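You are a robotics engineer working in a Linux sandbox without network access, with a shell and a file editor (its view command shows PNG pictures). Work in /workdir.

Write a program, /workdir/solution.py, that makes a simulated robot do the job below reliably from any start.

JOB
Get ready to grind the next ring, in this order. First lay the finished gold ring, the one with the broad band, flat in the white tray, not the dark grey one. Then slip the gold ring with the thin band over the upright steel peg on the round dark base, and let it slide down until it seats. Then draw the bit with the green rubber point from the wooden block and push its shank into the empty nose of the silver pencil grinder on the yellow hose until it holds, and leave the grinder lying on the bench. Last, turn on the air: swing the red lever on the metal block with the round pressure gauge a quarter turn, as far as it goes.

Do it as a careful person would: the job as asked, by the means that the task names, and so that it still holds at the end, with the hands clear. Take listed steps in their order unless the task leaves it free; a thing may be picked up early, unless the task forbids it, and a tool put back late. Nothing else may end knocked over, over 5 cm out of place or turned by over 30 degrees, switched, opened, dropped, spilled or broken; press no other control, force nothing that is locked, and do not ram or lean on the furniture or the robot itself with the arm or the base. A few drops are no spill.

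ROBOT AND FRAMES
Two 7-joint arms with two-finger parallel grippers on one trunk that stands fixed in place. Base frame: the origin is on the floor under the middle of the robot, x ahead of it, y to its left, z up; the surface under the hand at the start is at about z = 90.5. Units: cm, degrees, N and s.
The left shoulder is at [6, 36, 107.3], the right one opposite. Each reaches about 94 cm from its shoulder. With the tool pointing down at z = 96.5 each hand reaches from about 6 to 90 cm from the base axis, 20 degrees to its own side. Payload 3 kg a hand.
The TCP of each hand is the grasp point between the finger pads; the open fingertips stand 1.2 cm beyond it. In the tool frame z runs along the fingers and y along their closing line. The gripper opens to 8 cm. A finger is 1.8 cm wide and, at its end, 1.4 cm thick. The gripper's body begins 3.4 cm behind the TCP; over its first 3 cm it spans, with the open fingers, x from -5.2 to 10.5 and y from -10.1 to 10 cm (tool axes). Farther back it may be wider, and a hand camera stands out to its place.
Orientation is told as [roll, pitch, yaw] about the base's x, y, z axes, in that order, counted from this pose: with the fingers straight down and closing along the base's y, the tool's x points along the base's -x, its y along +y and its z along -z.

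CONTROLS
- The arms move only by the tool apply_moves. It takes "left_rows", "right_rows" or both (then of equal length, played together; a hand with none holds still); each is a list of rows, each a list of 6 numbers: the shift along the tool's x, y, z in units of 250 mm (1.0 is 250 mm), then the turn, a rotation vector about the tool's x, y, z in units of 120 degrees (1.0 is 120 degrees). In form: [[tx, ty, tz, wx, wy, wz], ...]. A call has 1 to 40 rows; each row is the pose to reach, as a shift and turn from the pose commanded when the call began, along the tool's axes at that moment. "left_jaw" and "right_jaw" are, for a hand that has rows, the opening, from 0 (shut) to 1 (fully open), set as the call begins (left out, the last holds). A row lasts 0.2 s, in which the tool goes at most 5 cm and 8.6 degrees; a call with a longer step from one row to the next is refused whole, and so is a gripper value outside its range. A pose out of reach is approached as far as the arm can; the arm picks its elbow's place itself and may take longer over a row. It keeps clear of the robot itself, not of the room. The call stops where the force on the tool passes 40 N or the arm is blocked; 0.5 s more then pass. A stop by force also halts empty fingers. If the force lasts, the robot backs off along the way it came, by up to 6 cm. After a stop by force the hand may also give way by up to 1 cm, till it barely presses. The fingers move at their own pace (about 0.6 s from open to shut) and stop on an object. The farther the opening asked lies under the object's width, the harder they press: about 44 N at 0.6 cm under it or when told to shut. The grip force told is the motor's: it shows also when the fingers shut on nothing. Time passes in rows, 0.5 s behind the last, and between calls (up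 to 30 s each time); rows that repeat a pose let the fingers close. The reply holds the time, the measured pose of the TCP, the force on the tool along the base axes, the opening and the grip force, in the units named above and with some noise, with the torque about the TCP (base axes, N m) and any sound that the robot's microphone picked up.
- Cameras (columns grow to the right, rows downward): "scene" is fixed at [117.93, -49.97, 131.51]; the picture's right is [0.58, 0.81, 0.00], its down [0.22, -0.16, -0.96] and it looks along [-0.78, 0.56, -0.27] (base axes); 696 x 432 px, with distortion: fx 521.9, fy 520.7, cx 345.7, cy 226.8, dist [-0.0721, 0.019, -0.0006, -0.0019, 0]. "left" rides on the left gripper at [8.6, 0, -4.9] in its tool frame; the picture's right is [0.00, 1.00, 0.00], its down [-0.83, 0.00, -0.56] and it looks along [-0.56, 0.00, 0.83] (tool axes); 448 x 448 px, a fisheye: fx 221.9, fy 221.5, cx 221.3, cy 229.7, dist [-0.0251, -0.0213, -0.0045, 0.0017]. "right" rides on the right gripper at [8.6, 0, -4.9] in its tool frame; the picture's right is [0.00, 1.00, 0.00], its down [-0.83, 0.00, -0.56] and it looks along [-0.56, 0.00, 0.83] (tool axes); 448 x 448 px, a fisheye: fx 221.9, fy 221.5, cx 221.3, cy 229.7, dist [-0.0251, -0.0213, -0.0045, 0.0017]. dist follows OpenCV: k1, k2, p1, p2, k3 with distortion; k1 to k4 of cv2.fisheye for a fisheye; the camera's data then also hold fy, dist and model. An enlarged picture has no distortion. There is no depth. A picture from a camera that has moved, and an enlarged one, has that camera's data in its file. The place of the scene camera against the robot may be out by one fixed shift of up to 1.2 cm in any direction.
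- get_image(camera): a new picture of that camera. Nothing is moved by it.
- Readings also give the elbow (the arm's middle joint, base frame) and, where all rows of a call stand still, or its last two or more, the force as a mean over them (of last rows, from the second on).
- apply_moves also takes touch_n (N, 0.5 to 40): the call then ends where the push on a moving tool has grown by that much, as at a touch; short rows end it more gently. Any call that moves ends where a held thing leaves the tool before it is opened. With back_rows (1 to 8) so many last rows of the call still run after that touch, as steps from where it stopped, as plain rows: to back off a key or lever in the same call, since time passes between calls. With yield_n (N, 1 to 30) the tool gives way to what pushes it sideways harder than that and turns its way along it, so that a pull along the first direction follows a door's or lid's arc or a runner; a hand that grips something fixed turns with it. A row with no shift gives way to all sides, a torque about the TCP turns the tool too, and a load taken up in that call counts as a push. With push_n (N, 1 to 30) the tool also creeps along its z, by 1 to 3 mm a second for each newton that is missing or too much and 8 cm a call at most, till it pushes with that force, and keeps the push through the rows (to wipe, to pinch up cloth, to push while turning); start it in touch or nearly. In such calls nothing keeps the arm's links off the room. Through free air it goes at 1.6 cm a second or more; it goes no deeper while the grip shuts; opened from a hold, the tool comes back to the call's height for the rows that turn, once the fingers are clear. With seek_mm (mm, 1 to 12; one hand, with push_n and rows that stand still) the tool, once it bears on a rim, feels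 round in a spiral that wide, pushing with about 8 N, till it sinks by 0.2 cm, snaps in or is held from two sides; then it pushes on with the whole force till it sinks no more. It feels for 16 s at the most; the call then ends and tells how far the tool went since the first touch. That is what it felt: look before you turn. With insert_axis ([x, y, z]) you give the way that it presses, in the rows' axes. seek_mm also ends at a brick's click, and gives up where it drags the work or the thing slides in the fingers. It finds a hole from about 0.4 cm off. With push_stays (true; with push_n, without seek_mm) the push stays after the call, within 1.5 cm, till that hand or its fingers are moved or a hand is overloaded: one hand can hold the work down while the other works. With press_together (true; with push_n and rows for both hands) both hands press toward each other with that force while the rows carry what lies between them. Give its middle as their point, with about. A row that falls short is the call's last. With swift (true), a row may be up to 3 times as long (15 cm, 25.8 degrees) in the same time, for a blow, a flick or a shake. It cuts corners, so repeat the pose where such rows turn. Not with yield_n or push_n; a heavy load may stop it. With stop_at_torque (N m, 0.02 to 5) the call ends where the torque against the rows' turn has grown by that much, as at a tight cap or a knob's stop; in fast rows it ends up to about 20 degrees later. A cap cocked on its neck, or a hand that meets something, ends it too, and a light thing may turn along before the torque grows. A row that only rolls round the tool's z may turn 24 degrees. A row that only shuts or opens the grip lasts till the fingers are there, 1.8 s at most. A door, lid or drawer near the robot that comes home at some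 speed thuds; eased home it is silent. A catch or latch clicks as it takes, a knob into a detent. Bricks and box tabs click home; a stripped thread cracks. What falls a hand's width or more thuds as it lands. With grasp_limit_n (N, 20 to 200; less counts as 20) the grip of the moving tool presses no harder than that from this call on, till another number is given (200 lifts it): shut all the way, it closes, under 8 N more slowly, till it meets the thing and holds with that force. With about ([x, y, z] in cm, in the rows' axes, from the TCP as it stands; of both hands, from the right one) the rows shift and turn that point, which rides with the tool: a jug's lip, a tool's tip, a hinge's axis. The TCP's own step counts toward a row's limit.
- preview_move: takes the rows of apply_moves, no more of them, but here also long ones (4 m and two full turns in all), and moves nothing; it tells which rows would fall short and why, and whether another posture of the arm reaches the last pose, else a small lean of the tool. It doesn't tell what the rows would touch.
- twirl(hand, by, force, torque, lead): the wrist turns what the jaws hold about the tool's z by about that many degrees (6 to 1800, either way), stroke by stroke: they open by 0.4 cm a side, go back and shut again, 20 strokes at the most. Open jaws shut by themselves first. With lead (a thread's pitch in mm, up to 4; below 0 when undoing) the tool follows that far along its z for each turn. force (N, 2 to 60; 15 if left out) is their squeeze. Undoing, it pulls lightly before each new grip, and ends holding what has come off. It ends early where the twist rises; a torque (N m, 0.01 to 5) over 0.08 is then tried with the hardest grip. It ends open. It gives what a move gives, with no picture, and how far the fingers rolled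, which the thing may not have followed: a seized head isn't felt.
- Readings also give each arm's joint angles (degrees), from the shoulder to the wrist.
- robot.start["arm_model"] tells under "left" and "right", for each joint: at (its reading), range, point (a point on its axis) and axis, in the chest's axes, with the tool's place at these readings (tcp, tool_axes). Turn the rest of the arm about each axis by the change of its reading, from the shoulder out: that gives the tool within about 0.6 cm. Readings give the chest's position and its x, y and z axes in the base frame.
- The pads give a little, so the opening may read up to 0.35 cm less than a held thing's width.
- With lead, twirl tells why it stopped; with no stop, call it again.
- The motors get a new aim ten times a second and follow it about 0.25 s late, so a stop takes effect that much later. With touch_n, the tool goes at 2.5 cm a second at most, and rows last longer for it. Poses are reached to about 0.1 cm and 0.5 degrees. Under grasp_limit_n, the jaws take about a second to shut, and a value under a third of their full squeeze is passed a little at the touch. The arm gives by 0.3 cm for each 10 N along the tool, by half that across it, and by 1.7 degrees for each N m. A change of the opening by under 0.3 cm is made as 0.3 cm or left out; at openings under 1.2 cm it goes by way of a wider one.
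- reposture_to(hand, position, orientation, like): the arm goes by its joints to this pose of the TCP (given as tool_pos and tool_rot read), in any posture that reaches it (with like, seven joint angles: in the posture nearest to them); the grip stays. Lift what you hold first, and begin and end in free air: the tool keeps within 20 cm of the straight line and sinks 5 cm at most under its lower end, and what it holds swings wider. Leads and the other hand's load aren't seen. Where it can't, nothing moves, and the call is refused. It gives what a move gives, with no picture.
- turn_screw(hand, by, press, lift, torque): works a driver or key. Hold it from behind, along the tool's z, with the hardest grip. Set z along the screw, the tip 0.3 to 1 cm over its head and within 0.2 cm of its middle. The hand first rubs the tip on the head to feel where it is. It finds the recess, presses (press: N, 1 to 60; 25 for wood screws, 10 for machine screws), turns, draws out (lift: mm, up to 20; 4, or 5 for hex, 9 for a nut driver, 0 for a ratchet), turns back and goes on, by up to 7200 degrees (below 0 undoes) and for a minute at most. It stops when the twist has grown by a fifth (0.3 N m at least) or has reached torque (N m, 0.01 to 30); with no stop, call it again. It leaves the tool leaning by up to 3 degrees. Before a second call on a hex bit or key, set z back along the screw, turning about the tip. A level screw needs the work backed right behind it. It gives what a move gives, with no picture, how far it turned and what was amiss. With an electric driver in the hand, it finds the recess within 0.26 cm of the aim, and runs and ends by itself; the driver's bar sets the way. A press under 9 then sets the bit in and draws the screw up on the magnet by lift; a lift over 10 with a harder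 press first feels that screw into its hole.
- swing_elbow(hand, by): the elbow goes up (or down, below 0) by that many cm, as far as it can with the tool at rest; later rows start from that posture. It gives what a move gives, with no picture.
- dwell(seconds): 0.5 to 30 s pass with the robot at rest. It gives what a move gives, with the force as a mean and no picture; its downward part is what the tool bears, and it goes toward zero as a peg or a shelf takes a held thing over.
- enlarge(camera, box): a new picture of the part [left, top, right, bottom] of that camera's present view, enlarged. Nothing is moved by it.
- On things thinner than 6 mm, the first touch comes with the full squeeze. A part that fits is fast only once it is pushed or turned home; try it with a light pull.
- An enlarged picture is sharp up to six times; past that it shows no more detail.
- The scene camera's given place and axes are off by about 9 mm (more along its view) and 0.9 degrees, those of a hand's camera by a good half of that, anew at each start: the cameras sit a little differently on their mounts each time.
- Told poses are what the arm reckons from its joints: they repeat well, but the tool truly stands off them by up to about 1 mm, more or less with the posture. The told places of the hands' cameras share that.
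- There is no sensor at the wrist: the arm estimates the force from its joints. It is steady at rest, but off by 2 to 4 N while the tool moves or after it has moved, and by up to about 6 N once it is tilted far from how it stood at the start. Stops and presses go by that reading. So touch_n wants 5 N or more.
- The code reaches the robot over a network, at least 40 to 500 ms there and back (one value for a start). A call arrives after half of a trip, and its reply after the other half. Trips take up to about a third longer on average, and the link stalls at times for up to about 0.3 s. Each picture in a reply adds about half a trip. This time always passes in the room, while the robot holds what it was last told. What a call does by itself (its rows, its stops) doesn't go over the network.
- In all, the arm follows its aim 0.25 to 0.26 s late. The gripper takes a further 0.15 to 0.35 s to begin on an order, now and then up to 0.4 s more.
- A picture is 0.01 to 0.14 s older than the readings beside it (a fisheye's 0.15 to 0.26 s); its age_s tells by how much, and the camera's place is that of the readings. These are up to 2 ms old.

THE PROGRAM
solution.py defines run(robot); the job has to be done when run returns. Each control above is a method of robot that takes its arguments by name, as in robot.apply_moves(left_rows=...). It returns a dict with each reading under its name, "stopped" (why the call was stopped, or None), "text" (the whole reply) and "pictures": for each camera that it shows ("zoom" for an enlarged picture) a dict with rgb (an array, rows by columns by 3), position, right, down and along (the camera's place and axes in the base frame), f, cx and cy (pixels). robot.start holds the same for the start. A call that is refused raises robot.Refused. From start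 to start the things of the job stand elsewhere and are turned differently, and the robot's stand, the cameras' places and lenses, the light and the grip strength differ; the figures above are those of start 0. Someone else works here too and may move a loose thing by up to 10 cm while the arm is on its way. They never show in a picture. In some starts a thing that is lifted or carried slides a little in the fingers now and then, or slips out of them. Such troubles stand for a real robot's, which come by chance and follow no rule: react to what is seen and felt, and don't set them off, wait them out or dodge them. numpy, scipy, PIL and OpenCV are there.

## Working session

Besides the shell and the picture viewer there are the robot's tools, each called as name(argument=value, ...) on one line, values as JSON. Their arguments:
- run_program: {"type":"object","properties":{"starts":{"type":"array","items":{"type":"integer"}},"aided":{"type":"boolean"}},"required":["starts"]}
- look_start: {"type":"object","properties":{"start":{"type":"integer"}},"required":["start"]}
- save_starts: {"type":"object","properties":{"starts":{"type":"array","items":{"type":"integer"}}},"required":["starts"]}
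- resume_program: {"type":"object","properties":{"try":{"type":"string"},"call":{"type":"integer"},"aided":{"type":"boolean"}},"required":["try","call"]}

Start 0 reads:
time_s: 0.0
left_tool_pos: [58.8, 26.6, 131.98]
left_tool_rot: [0.0, 0.0, 0.0]
left_wrist_force: [0.0, 0.0, 0.0]
left_wrist_torque: [0.0, 0.0, 0.0]
left_width: 7.99
left_gripper_force: 0.0
left_joint angles: [4.9, -0.5, 5.2, 82.1, 0.0, 98.3, 10.1]
left_elbow: [13.9, 34.59, 139.01]
right_tool_pos: [48.04, -19.34, 127.51]
right_tool_rot: [0.0, 0.0, 0.0]
right_wrist_force: [0.0, 0.0, 0.0]
right_wrist_torque: [0.0, 0.0, 0.0]
right_width: 7.99
right_gripper_force: 0.1
right_joint angles: [9.2, -18.4, 10.0, 108.0, 3.2, 90.2, 18.8]
right_elbow: [3.52, -34.92, 139.78]
chest position: [-0.0, 0.02, 107.29]
chest axes: [[1.0, 0.0, 0.0], [0.0, 1.0, 0.0], [0.0, 0.0, 1.0]]
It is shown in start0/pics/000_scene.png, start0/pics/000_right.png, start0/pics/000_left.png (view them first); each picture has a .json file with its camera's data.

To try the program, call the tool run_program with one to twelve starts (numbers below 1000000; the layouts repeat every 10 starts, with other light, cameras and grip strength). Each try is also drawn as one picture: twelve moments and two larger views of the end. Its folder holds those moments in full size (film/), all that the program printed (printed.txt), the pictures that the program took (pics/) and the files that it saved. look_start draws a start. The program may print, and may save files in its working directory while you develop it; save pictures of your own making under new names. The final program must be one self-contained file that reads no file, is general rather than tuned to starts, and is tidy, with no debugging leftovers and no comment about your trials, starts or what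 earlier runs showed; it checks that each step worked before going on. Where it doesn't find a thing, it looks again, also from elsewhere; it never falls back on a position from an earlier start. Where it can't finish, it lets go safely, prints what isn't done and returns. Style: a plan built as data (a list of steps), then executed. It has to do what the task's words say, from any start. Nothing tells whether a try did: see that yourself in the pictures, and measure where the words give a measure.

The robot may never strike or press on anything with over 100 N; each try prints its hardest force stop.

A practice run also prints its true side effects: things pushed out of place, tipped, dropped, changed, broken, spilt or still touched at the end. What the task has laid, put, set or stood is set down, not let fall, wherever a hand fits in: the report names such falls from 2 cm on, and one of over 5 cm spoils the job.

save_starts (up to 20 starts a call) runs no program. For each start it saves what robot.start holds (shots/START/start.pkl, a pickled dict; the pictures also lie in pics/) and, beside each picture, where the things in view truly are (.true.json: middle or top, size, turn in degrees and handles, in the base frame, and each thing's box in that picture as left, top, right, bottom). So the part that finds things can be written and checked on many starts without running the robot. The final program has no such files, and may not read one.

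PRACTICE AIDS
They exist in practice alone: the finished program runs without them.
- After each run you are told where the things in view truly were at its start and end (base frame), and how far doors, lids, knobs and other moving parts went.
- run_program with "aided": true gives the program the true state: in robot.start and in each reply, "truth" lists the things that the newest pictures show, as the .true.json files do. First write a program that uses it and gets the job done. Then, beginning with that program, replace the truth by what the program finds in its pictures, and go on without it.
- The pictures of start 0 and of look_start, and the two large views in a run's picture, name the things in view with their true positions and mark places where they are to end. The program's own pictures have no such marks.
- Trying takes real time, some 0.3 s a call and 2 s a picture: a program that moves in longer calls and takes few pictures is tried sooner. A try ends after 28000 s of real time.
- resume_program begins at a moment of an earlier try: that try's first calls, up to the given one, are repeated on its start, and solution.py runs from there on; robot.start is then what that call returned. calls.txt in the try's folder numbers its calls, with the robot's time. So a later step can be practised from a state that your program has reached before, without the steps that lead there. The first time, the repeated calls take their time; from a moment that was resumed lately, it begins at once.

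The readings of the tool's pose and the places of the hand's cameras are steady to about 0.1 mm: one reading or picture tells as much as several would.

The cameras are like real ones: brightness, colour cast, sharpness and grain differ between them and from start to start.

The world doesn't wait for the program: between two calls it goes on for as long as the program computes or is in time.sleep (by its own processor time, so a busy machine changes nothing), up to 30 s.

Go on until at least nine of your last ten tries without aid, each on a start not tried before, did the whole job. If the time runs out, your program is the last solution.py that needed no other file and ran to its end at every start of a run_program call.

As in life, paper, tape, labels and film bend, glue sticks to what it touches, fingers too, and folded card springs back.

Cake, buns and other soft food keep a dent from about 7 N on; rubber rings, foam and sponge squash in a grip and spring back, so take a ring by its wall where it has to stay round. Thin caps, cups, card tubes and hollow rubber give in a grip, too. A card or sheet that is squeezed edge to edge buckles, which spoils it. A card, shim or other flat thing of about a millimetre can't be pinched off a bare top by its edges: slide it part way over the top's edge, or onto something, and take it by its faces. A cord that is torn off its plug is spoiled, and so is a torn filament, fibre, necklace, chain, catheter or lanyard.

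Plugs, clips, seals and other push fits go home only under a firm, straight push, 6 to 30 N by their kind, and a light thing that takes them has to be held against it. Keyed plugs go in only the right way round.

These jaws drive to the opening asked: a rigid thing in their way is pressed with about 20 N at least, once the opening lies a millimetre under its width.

```bash
cd /workdir; ls -laR . | head -50; for f in start0/pics/*.json; do echo $f; cat $f; echo; done; nproc; free -g; python3 -V; pip list 2>/dev/null
```

```text
.:
total 16
drwxr-xr-x  4 agent agent 4096 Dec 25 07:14 .
drwxr-xr-x 22 root  root  4096 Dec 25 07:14 ..
drwxr-xr-x  2 agent agent 4096 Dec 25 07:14 pics
drwxr-xr-x  3 agent agent 4096 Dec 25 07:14 start0

./pics:
total 8
drwxr-xr-x 2 agent agent 4096 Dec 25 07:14 .
drwxr-xr-x 4 agent agent 4096 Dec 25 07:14 ..

./start0:
total 12
drwxr-xr-x 3 agent agent 4096 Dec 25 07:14 .
drwxr-xr-x 4 agent agent 4096 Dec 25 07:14 ..
drwxr-xr-x 2 agent agent 4096 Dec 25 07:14 pics

./start0/pics:
total 976
drwxr-xr-x 2 agent agent   4096 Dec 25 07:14 .
drwxr-xr-x 3 agent agent   4096 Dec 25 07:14 ..
-rw-r--r-- 1 agent agent    270 Jan  1  1970 000_left.json
-rw-r--r-- 1 agent agent 292691 Jan  1  1970 000_left.png
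-rw-r--r-- 1 agent agent    273 Jan  1  1970 000_right.json
-rw-r--r-- 1 agent agent 298520 Jan  1  1970 000_right.png
-rw-r--r-- 1 agent agent    273 Jan  1  1970 000_scene.json
-rw-r--r-- 1 agent agent 382631 Jan  1  1970 000_scene.png
start0/pics/000_left.json
{"position": [50.16, 26.51, 136.87], "right": [-0.0011, 1.0, -0.0014], "down": [0.8271, 0.0018, 0.562], "along": [0.562, -0.0005, -0.8271], "f": 221.9, "cx": 221.3, "cy": 229.7, "fy": 221.5, "dist": [-0.0251, -0.0213, -0.0045, 0.0017], "model": "fisheye", "age_s": 0.16}
start0/pics/000_right.json
{"position": [39.5, -19.31, 132.49], "right": [-0.0002, 1.0, -0.0015], "down": [0.8272, 0.0011, 0.5618], "along": [0.5618, -0.0011, -0.8272], "f": 221.9, "cx": 221.3, "cy": 229.7, "fy": 221.5, "dist": [-0.0251, -0.0213, -0.0045, 0.0017], "model": "fisheye", "age_s": 0.231}
start0/pics/000_scene.json
{"position": [117.93, -49.97, 131.51], "right": [0.5844, 0.8115, 0.0], "down": [0.219, -0.1577, -0.9629], "along": [-0.7813, 0.5627, -0.2699], "f": 521.9, "cx": 345.7, "cy": 226.8, "fy": 520.7, "dist": [-0.0721, 0.019, -0.0006, -0.0019, 0], "model": "radial", "age_s": 0.1}
2
               total        used        free      shared  buff/cache   available
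Mem:               3           0           3           0           0           3
Swap:              0           0           0
Python 3.13.15
```

View /workdir/start0/pics/000_scene.png

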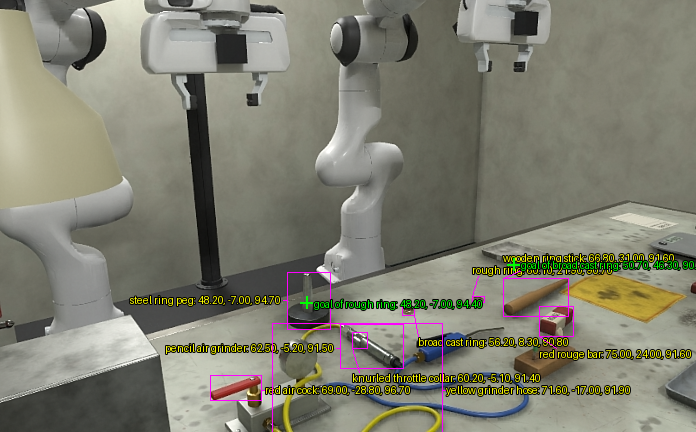

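View /workdir/start0/pics/000_right.png

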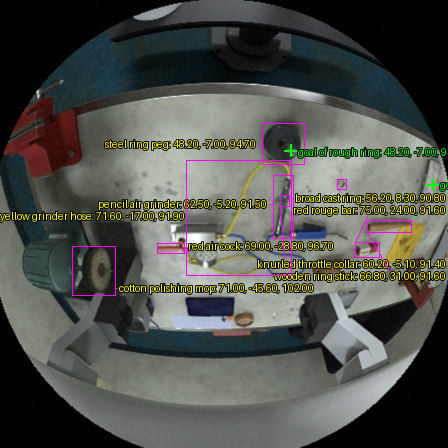

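View /workdir/start0/pics/000_left.png

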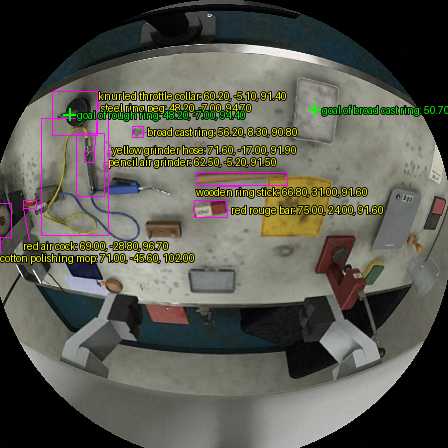

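save_starts(starts=[0,1,2,3,4,5,6,7,8,9,10,11,12,13,14,15,16,17,18,19])

```text
shots/0: start.pkl, pics/000_scene.true.json, pics/000_right.true.json, pics/000_left.true.json
shots/1: start.pkl, pics/000_scene.true.json, pics/000_right.true.json, pics/000_left.true.json
shots/2: start.pkl, pics/000_scene.true.json, pics/000_right.true.json, pics/000_left.true.json
shots/3: start.pkl, pics/000_scene.true.json, pics/000_right.true.json, pics/000_left.true.json
shots/4: start.pkl, pics/000_scene.true.json, pics/000_right.true.json, pics/000_left.true.json
shots/5: start.pkl, pics/000_scene.true.json, pics/000_right.true.json, pics/000_left.true.json
shots/6: start.pkl, pics/000_scene.true.json, pics/000_right.true.json, pics/000_left.true.json
shots/7: start.pkl, pics/000_scene.true.json, pics/000_right.true.json, pics/000_left.true.json
shots/8: start.pkl, pics/000_scene.true.json, pics/000_right.true.json, pics/000_left.true.json
shots/9: start.pkl, pics/000_scene.true.json, pics/000_right.true.json, pics/000_left.true.json
shots/10: start.pkl, pics/000_scene.true.json, pics/000_right.true.json, pics/000_left.true.json
shots/11: start.pkl, pics/000_scene.true.json, pics/000_right.true.json, pics/000_left.true.json
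shots/12: start.pkl, pics/000_scene.true.json, pics/000_right.true.json, pics/000_left.true.json
shots/13: start.pkl, pics/000_scene.true.json, pics/000_right.true.json, pics/000_left.true.json
shots/14: start.pkl, pics/000_scene.true.json, pics/000_right.true.json, pics/000_left.true.json
shots/15: start.pkl, pics/000_scene.true.json, pics/000_right.true.json, pics/000_left.true.json
shots/16: start.pkl, pics/000_scene.true.json, pics/000_right.true.json, pics/000_left.true.json
shots/17: start.pkl, pics/000_scene.true.json, pics/000_right.true.json, pics/000_left.true.json
shots/18: start.pkl, pics/000_scene.true.json, pics/000_right.true.json, pics/000_left.true.json
shots/19: start.pkl, pics/000_scene.true.json, pics/000_right.true.json, pics/000_left.true.json
```

```bash
cd /workdir; ls shots/0 shots/0/pics; for c in scene right left; do cat shots/0/pics/000_$c.true.json; echo; echo; done; python3 -c "
import pickle
d=pickle.load(open('shots/0/start.pkl','rb'))
for k,v in d.items():
    if k=='pictures':
        for c,p in v.items(): print(c,{a:(b if a!='rgb' else b.shape) for a,b in p.items()})
    else: print(k,':',v)
import cv2, scipy, numpy; print(cv2.__version__, scipy.__version__, numpy.__version__)
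"; python3 -c "import matplotlib" ; python3 -c "import torch"; python3 -c "import sklearn"; which gcc g++ cc
```

```text
shots/0:
pics
start.pkl

shots/0/pics:
000_left.json
000_left.png
000_left.true.json
000_right.json
000_right.png
000_right.true.json
000_scene.json
000_scene.png
000_scene.true.json
{"time_s": 0.0, "things": [{"name": "broad cast ring", "centre": [56.2, 8.3, 90.8], "size": [2.1, 1.9, 0.6], "yaw": -55.0, "tilt": 0, "foot_top_z": [90.5, 91.1], "box": [402, 307, 414, 315]}, {"name": "white ring tray", "top": [50.7, 46.3, 90.8], "size": [11.6, 7.6], "yaw": 179.0}, {"name": "rough ring", "centre": [60.1, 21.9, 90.7], "size": [2.1, 1.9, 0.4], "yaw": -97.0, "tilt": 0, "foot_top_z": [90.5, 90.9], "box": [472, 296, 484, 302]}, {"name": "steel ring peg", "top": [48.2, -7.0, 94.4], "size": [2.2, 2.2], "yaw": 179.0}, {"name": "pencil air grinder", "centre": [62.5, -5.2, 91.5], "size": [1.6, 1.6, 15.0], "yaw": 79.0, "tilt": 88, "foot_top_z": [90.3, 92.6], "box": [340, 324, 403, 368]}, {"name": "red air cock", "centre": [69.0, -28.8, 96.7], "handles": [[69.0, -30.2, 96.8]], "moves": "turns", "axis": [0.0, 0.0, 1.0], "pivot": [69.0, -27.0, 95.5], "now": 0.0, "shut_open": [0.0, 90.0], "box": [210, 375, 261, 400]}, {"name": "steel ring peg", "centre": [48.2, -7.0, 94.7], "size": [7.2, 7.2, 8.5], "yaw": 179.0, "tilt": 0, "foot_top_z": [90.5, 99.0], "box": [287, 272, 330, 329]}, {"name": "knurled throttle collar", "centre": [60.2, -5.1, 91.4], "handles": [[60.2, -5.1, 91.4]], "moves": "turns", "axis": [1.0, -0.04, 0.03], "pivot": [55.0, -4.9, 91.2], "now": 0.0, "shut_open": [0.0, 90.0], "box": [352, 332, 367, 348]}, {"name": "wooden ring stick", "centre": [66.8, 31.0, 91.6], "size": [20.0, 2.2, 2.2], "yaw": 94.0, "tilt": 9, "foot_top_z": [90.3, 92.8], "box": [503, 278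, 568, 316]}, {"name": "yellow grinder hose", "centre": [71.6, -17.0, 91.9], "corners": [[53.3, -10.9, 90.8], [77.5, -25.4, 92.1], [81.7, -9.9, 91.1], [53.7, -5.1, 91.1]], "top_z": 96.2, "box": [272, 323, 442, 460]}, {"name": "cotton polishing mop", "centre": [71.0, -45.6, 102.0], "moves": "turns", "axis": [0.0, -1.0, 0.0], "pivot": [71.0, -45.5, 102.0], "now": 0.0, "shut_open": [0.0, 360.0]}, {"name": "red rouge bar", "centre": [75.0, 24.0, 91.6], "size": [7.5, 2.6, 2.2], "yaw": 100.0, "tilt": 0, "foot_top_z": [90.5, 92.7], "box": [539, 306, 573, 336]}]}

{"time_s": 0.0, "things": [{"name": "broad cast ring", "centre": [56.2, 8.3, 90.8], "size": [2.1, 1.9, 0.6], "yaw": -55.0, "tilt": 0, "foot_top_z": [90.5, 91.1], "box": [337, 179, 346, 189]}, {"name": "white ring tray", "top": [50.7, 46.3, 90.8], "size": [11.6, 7.6], "yaw": 179.0}, {"name": "rough ring", "centre": [60.1, 21.9, 90.7], "size": [2.1, 1.9, 0.4], "yaw": -97.0, "tilt": 0, "foot_top_z": [90.5, 90.9]}, {"name": "steel ring peg", "top": [48.2, -7.0, 94.4], "size": [2.2, 2.2], "yaw": 179.0}, {"name": "pencil air grinder", "centre": [62.5, -5.2, 91.5], "size": [1.6, 1.6, 15.0], "yaw": 79.0, "tilt": 88, "foot_top_z": [90.3, 92.6], "box": [273, 175, 293, 238]}, {"name": "red air cock", "centre": [69.0, -28.8, 96.7], "handles": [[69.0, -30.2, 96.8]], "moves": "turns", "axis": [0.0, 0.0, 1.0], "pivot": [69.0, -27.0, 95.5], "now": 0.0, "shut_open": [0.0, 90.0], "box": [157, 243, 184, 253]}, {"name": "steel ring peg", "centre": [48.2, -7.0, 94.7], "size": [7.2, 7.2, 8.5], "yaw": 179.0, "tilt": 0, "foot_top_z": [90.5, 99.0], "box": [262, 123, 304, 164]}, {"name": "knurled throttle collar", "centre": [60.2, -5.1, 91.4], "handles": [[60.2, -5.1, 91.4]], "moves": "turns", "axis": [1.0, -0.04, 0.03], "pivot": [55.0, -4.9, 91.2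], "now": 0.0, "shut_open": [0.0, 90.0], "box": [280, 195, 289, 206]}, {"name": "wooden ring stick", "centre": [66.8, 31.0, 91.6], "size": [20.0, 2.2, 2.2], "yaw": 94.0, "tilt": 9, "foot_top_z": [90.3, 92.8], "box": [367, 220, 411, 232]}, {"name": "yellow grinder hose", "centre": [71.6, -17.0, 91.9], "corners": [[53.3, -10.9, 90.8], [77.5, -25.4, 92.1], [81.7, -9.9, 91.1], [53.7, -5.1, 91.1]], "top_z": 96.2, "box": [186, 160, 291, 275]}, {"name": "cotton polishing mop", "centre": [71.0, -45.6, 102.0], "moves": "turns", "axis": [0.0, -1.0, 0.0], "pivot": [71.0, -45.5, 102.0], "now": 0.0, "shut_open": [0.0, 360.0], "box": [72, 246, 115, 295]}, {"name": "red rouge bar", "centre": [75.0, 24.0, 91.6], "size": [7.5, 2.6, 2.2], "yaw": 100.0, "tilt": 0, "foot_top_z": [90.5, 92.7], "box": [355, 242, 379, 257]}]}

{"time_s": 0.0, "things": [{"name": "broad cast ring", "centre": [56.2, 8.3, 90.8], "size": [2.1, 1.9, 0.6], "yaw": -55.0, "tilt": 0, "foot_top_z": [90.5, 91.1], "box": [132, 126, 143, 137]}, {"name": "white ring tray", "top": [50.7, 46.3, 90.8], "size": [11.6, 7.6], "yaw": 179.0}, {"name": "rough ring", "centre": [60.1, 21.9, 90.7], "size": [2.1, 1.9, 0.4], "yaw": -97.0, "tilt": 0, "foot_top_z": [90.5, 90.9]}, {"name": "steel ring peg", "top": [48.2, -7.0, 94.4], "size": [2.2, 2.2], "yaw": 179.0}, {"name": "pencil air grinder", "centre": [62.5, -5.2, 91.5], "size": [1.6, 1.6, 15.0], "yaw": 79.0, "tilt": 88, "foot_top_z": [90.3, 92.6], "box": [76, 133, 104, 196]}, {"name": "red air cock", "centre": [69.0, -28.8, 96.7], "handles": [[69.0, -30.2, 96.8]], "moves": "turns", "axis": [0.0, 0.0, 1.0], "pivot": [69.0, -27.0, 95.5], "now": 0.0, "shut_open": [0.0, 90.0], "box": [23, 200, 36, 208]}, {"name": "steel ring peg", "centre": [48.2, -7.0, 94.7], "size": [7.2, 7.2, 8.5], "yaw":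 179.0, "tilt": 0, "foot_top_z": [90.5, 99.0], "box": [52, 91, 97, 135]}, {"name": "knurled throttle collar", "centre": [60.2, -5.1, 91.4], "handles": [[60.2, -5.1, 91.4]], "moves": "turns", "axis": [1.0, -0.04, 0.03], "pivot": [55.0, -4.9, 91.2], "now": 0.0, "shut_open": [0.0, 90.0], "box": [84, 151, 94, 162]}, {"name": "wooden ring stick", "centre": [66.8, 31.0, 91.6], "size": [20.0, 2.2, 2.2], "yaw": 94.0, "tilt": 9, "foot_top_z": [90.3, 92.8], "box": [196, 172, 287, 185]}, {"name": "yellow grinder hose", "centre": [71.6, -17.0, 91.9], "corners": [[53.3, -10.9, 90.8], [77.5, -25.4, 92.1], [81.7, -9.9, 91.1], [53.7, -5.1, 91.1]], "top_z": 96.2, "box": [41, 118, 108, 235]}, {"name": "cotton polishing mop", "centre": [71.0, -45.6, 102.0], "moves": "turns", "axis": [0.0, -1.0, 0.0], "pivot": [71.0, -45.5, 102.0], "now": 0.0, "shut_open": [0.0, 360.0], "box": [-10, 203, 11, 237]}, {"name": "red rouge bar", "centre": [75.0, 24.0, 91.6], "size": [7.5, 2.6, 2.2], "yaw": 100.0, "tilt": 0, "foot_top_z": [90.5, 92.7], "box": [194, 200, 227, 217]}]}

stopped : None
text : time_s: 0.0
left_tool_pos: [58.8, 26.6, 131.98]
left_tool_rot: [0.0, 0.0, 0.0]
left_wrist_force: [0.0, 0.0, 0.0]
left_wrist_torque: [0.0, 0.0, 0.0]
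left_width: 7.99
left_gripper_force: 0.0
left_joint angles: [4.9, -0.5, 5.2, 82.1, 0.0, 98.3, 10.1]
left_elbow: [13.9, 34.59, 139.01]
right_tool_pos: [48.04, -19.34, 127.51]
right_tool_rot: [0.0, 0.0, 0.0]
right_wrist_force: [0.0, 0.0, 0.0]
right_wrist_torque: [0.0, 0.0, 0.0]
right_width: 7.99
right_gripper_force: 0.1
right_joint angles: [9.2, -18.4, 10.0, 108.0, 3.2, 90.2, 18.8]
right_elbow: [3.52, -34.92, 139.78]
chest position: [-0.0, 0.02, 107.29]
chest axes: [[1.0, 0.0, 0.0], [0.0, 1.0, 0.0], [0.0, 0.0, 1.0]]
time_s : 0.0
left_tool_pos : [58.8, 26.6, 131.98]
left_tool_rot : [0.0, 0.0, 0.0]
left_wrist_force : [0.0, 0.0, 0.0]
left_wrist_torque : [0.0, 0.0, 0.0]
left_width : 7.99
left_gripper_force : 0.0
left_joint angles : [4.9, -0.5, 5.2, 82.1, 0.0, 98.3, 10.1]
left_elbow : [13.9, 34.59, 139.01]
right_tool_pos : [48.04, -19.34, 127.51]
right_tool_rot : [0.0, 0.0, 0.0]
right_wrist_force : [0.0, 0.0, 0.0]
right_wrist_torque : [0.0, 0.0, 0.0]
right_width : 7.99
right_gripper_force : 0.1
right_joint angles : [9.2, -18.4, 10.0, 108.0, 3.2, 90.2, 18.8]
right_elbow : [3.52, -34.92, 139.78]
chest position : [-0.0, 0.02, 107.29]
chest axes : [[1.0, 0.0, 0.0], [0.0, 1.0, 0.0], [0.0, 0.0, 1.0]]
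scene {'position': array([117.93, -49.97, 131.51]), 'right': array([0.5844, 0.8115, 0.    ]), 'down': array([ 0.219 , -0.1577, -0.9629]), 'along': array([-0.7813,  0.5627, -0.2699]), 'f': 521.9, 'cx': 345.7, 'cy': 226.8, 'fy': 520.7, 'dist': array([-0.0721,  0.019 , -0.0006, -0.0019,  0.    ]), 'model': 'radial', 'age_s': 0.1, 'rgb': (432, 696, 3)}
right {'position': array([ 39.5 , -19.31, 132.49]), 'right': array([-2.0e-04,  1.0e+00, -1.5e-03]), 'down': array([0.8272, 0.0011, 0.5618]), 'along': array([ 0.5618, -0.0011, -0.8272]), 'f': 221.9, 'cx': 221.3, 'cy': 229.7, 'fy': 221.5, 'dist': array([-0.0251, -0.0213, -0.0045,  0.0017]), 'model': 'fisheye', 'age_s': 0.231, 'rgb': (448, 448, 3)}
left {'position': array([ 50.16,  26.51, 136.87]), 'right': array([-0.0011,  1.    , -0.0014]), 'down': array([0.8271, 0.0018, 0.562 ]), 'along': array([ 5.620e-01, -5.000e-04, -8.271e-01]), 'f': 221.9, 'cx': 221.3, 'cy': 229.7, 'fy': 221.5, 'dist': array([-0.0251, -0.0213, -0.0045,  0.0017]), 'model': 'fisheye', 'age_s': 0.16, 'rgb': (448, 448, 3)}
arm_model : {'left': {'at': [4.86, -0.45, 5.21, 82.13, 0.03, 98.28, 10.08], 'range': [[-164.0, 164.0], [-99.0, 99.0], [-164.0, 164.0], [6.0, 174.0], [-164.0, 164.0], [-33.0, 179.0], [-209.0, 119.0]], 'point': [[6.0, 36.0, 0.0], [6.0, 36.0, 0.0], [5.75, 36.02, 31.6], [13.87, 34.58, 31.66], [50.11, 28.14, 45.38], [50.11, 28.14, 45.38], [58.78, 26.6, 34.68]], 'axis': [[0.0, 0.0, -1.0], [0.0848, 0.9964, 0.0], [0.0078, -0.0007, -1.0], [0.1748, 0.9846, 0.0007], [-0.9742, 0.1731, -0.1446], [0.1749, 0.9846, 0.0001], [-0.0006, 0.0, 1.0]], 'slides': [False, False, False, False, False, False, False], 'tcp': [58.79, 26.6, 24.68], 'tool_axes': [[-1.0, -0.0001, -0.0006], [-0.0001, 1.0, 0.0], [0.0006, 0.0, -1.0]]}, 'right': {'at': [9.2, -18.42, 10.04, 107.98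, 3.16, 90.17, 18.79], 'range': [[-164.0, 164.0], [-99.0, 99.0], [-164.0, 164.0], [6.0, 174.0], [-164.0, 164.0], [-33.0, 179.0], [-209.0, 119.0]], 'point': [[6.0, -36.0, 0.0], [6.0, -36.0, 0.0], [-3.86, -37.6, 29.98], [3.52, -34.94, 32.55], [39.72, -22.18, 40.9], [39.72, -22.18, 40.9], [48.05, -19.35, 30.2]], 'axis': [[0.0, 0.0, 1.0], [-0.16, 0.9871, 0.0], [-0.3119, -0.0505, 0.9488], [-0.3208, 0.9456, -0.0551], [0.9469, 0.3214, 0.003], [-0.3214, 0.9469, 0.0], [0.0, 0.0, -1.0]], 'slides': [False, False, False, False, False, False, False], 'tcp': [48.05, -19.35, 20.2], 'tool_axes': [[-1.0, 0.0008, 0.0], [0.0008, 1.0, 0.0], [0.0, 0.0, -1.0]]}}
4.12.0 1.16.1 2.3.5Traceback (most recent call last):
  File "<string>", line 1, in <module>
    import matplotlib
ModuleNotFoundError: No module named 'matplotlib'
Traceback (most recent call last):
  File "<string>", line 1, in <module>
    import torch
ModuleNotFoundError: No module named 'torch'
Traceback (most recent call last):
  File "<string>", line 1, in <module>
    import sklearn
ModuleNotFoundError: No module named 'sklearn'
which: no gcc in (/usr/local/sbin:/usr/local/bin:/usr/sbin:/usr/bin:/sbin:/bin)
which: no g++ in (/usr/local/sbin:/usr/local/bin:/usr/sbin:/usr/bin:/sbin:/bin)
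which: no cc in (/usr/local/sbin:/usr/local/bin:/usr/sbin:/usr/bin:/sbin:/bin)
```

look_start(start=1)

```text
time_s: 0.0
left_tool_pos: [59.37, 36.76, 127.98]
left_tool_rot: [0.0, 0.0, 0.0]
left_wrist_force: [0.0, 0.0, 0.0]
left_wrist_torque: [0.0, 0.0, 0.0]
left_width: 8.01
left_gripper_force: 0.0
left_joint angles: [-0.3, -3.2, -0.4, 91.5, 0.0, 91.7, -0.7]
left_elbow: [12.47, 36.11, 139.3]
right_tool_pos: [47.86, -7.66, 131.94]
right_tool_rot: [0.0, 0.1, 0.1]
right_wrist_force: [0.0, 0.0, 0.0]
right_wrist_torque: [0.0, 0.0, 0.0]
right_width: 8.01
right_gripper_force: 0.2
right_joint angles: [27.0, -6.4, 6.4, 89.1, 0.8, 97.3, 33.4]
right_elbow: [9.69, -33.1, 139.6]
chest position: [-0.0, -0.0, 107.29]
chest axes: [[1.0, 0.0004, 0.0], [-0.0004, 1.0, 0.0], [0.0, 0.0, 1.0]]
pictures: runs/002_start1/pics/000_scene.png, runs/002_start1/pics/000_right.png, runs/002_start1/pics/000_left.png
```

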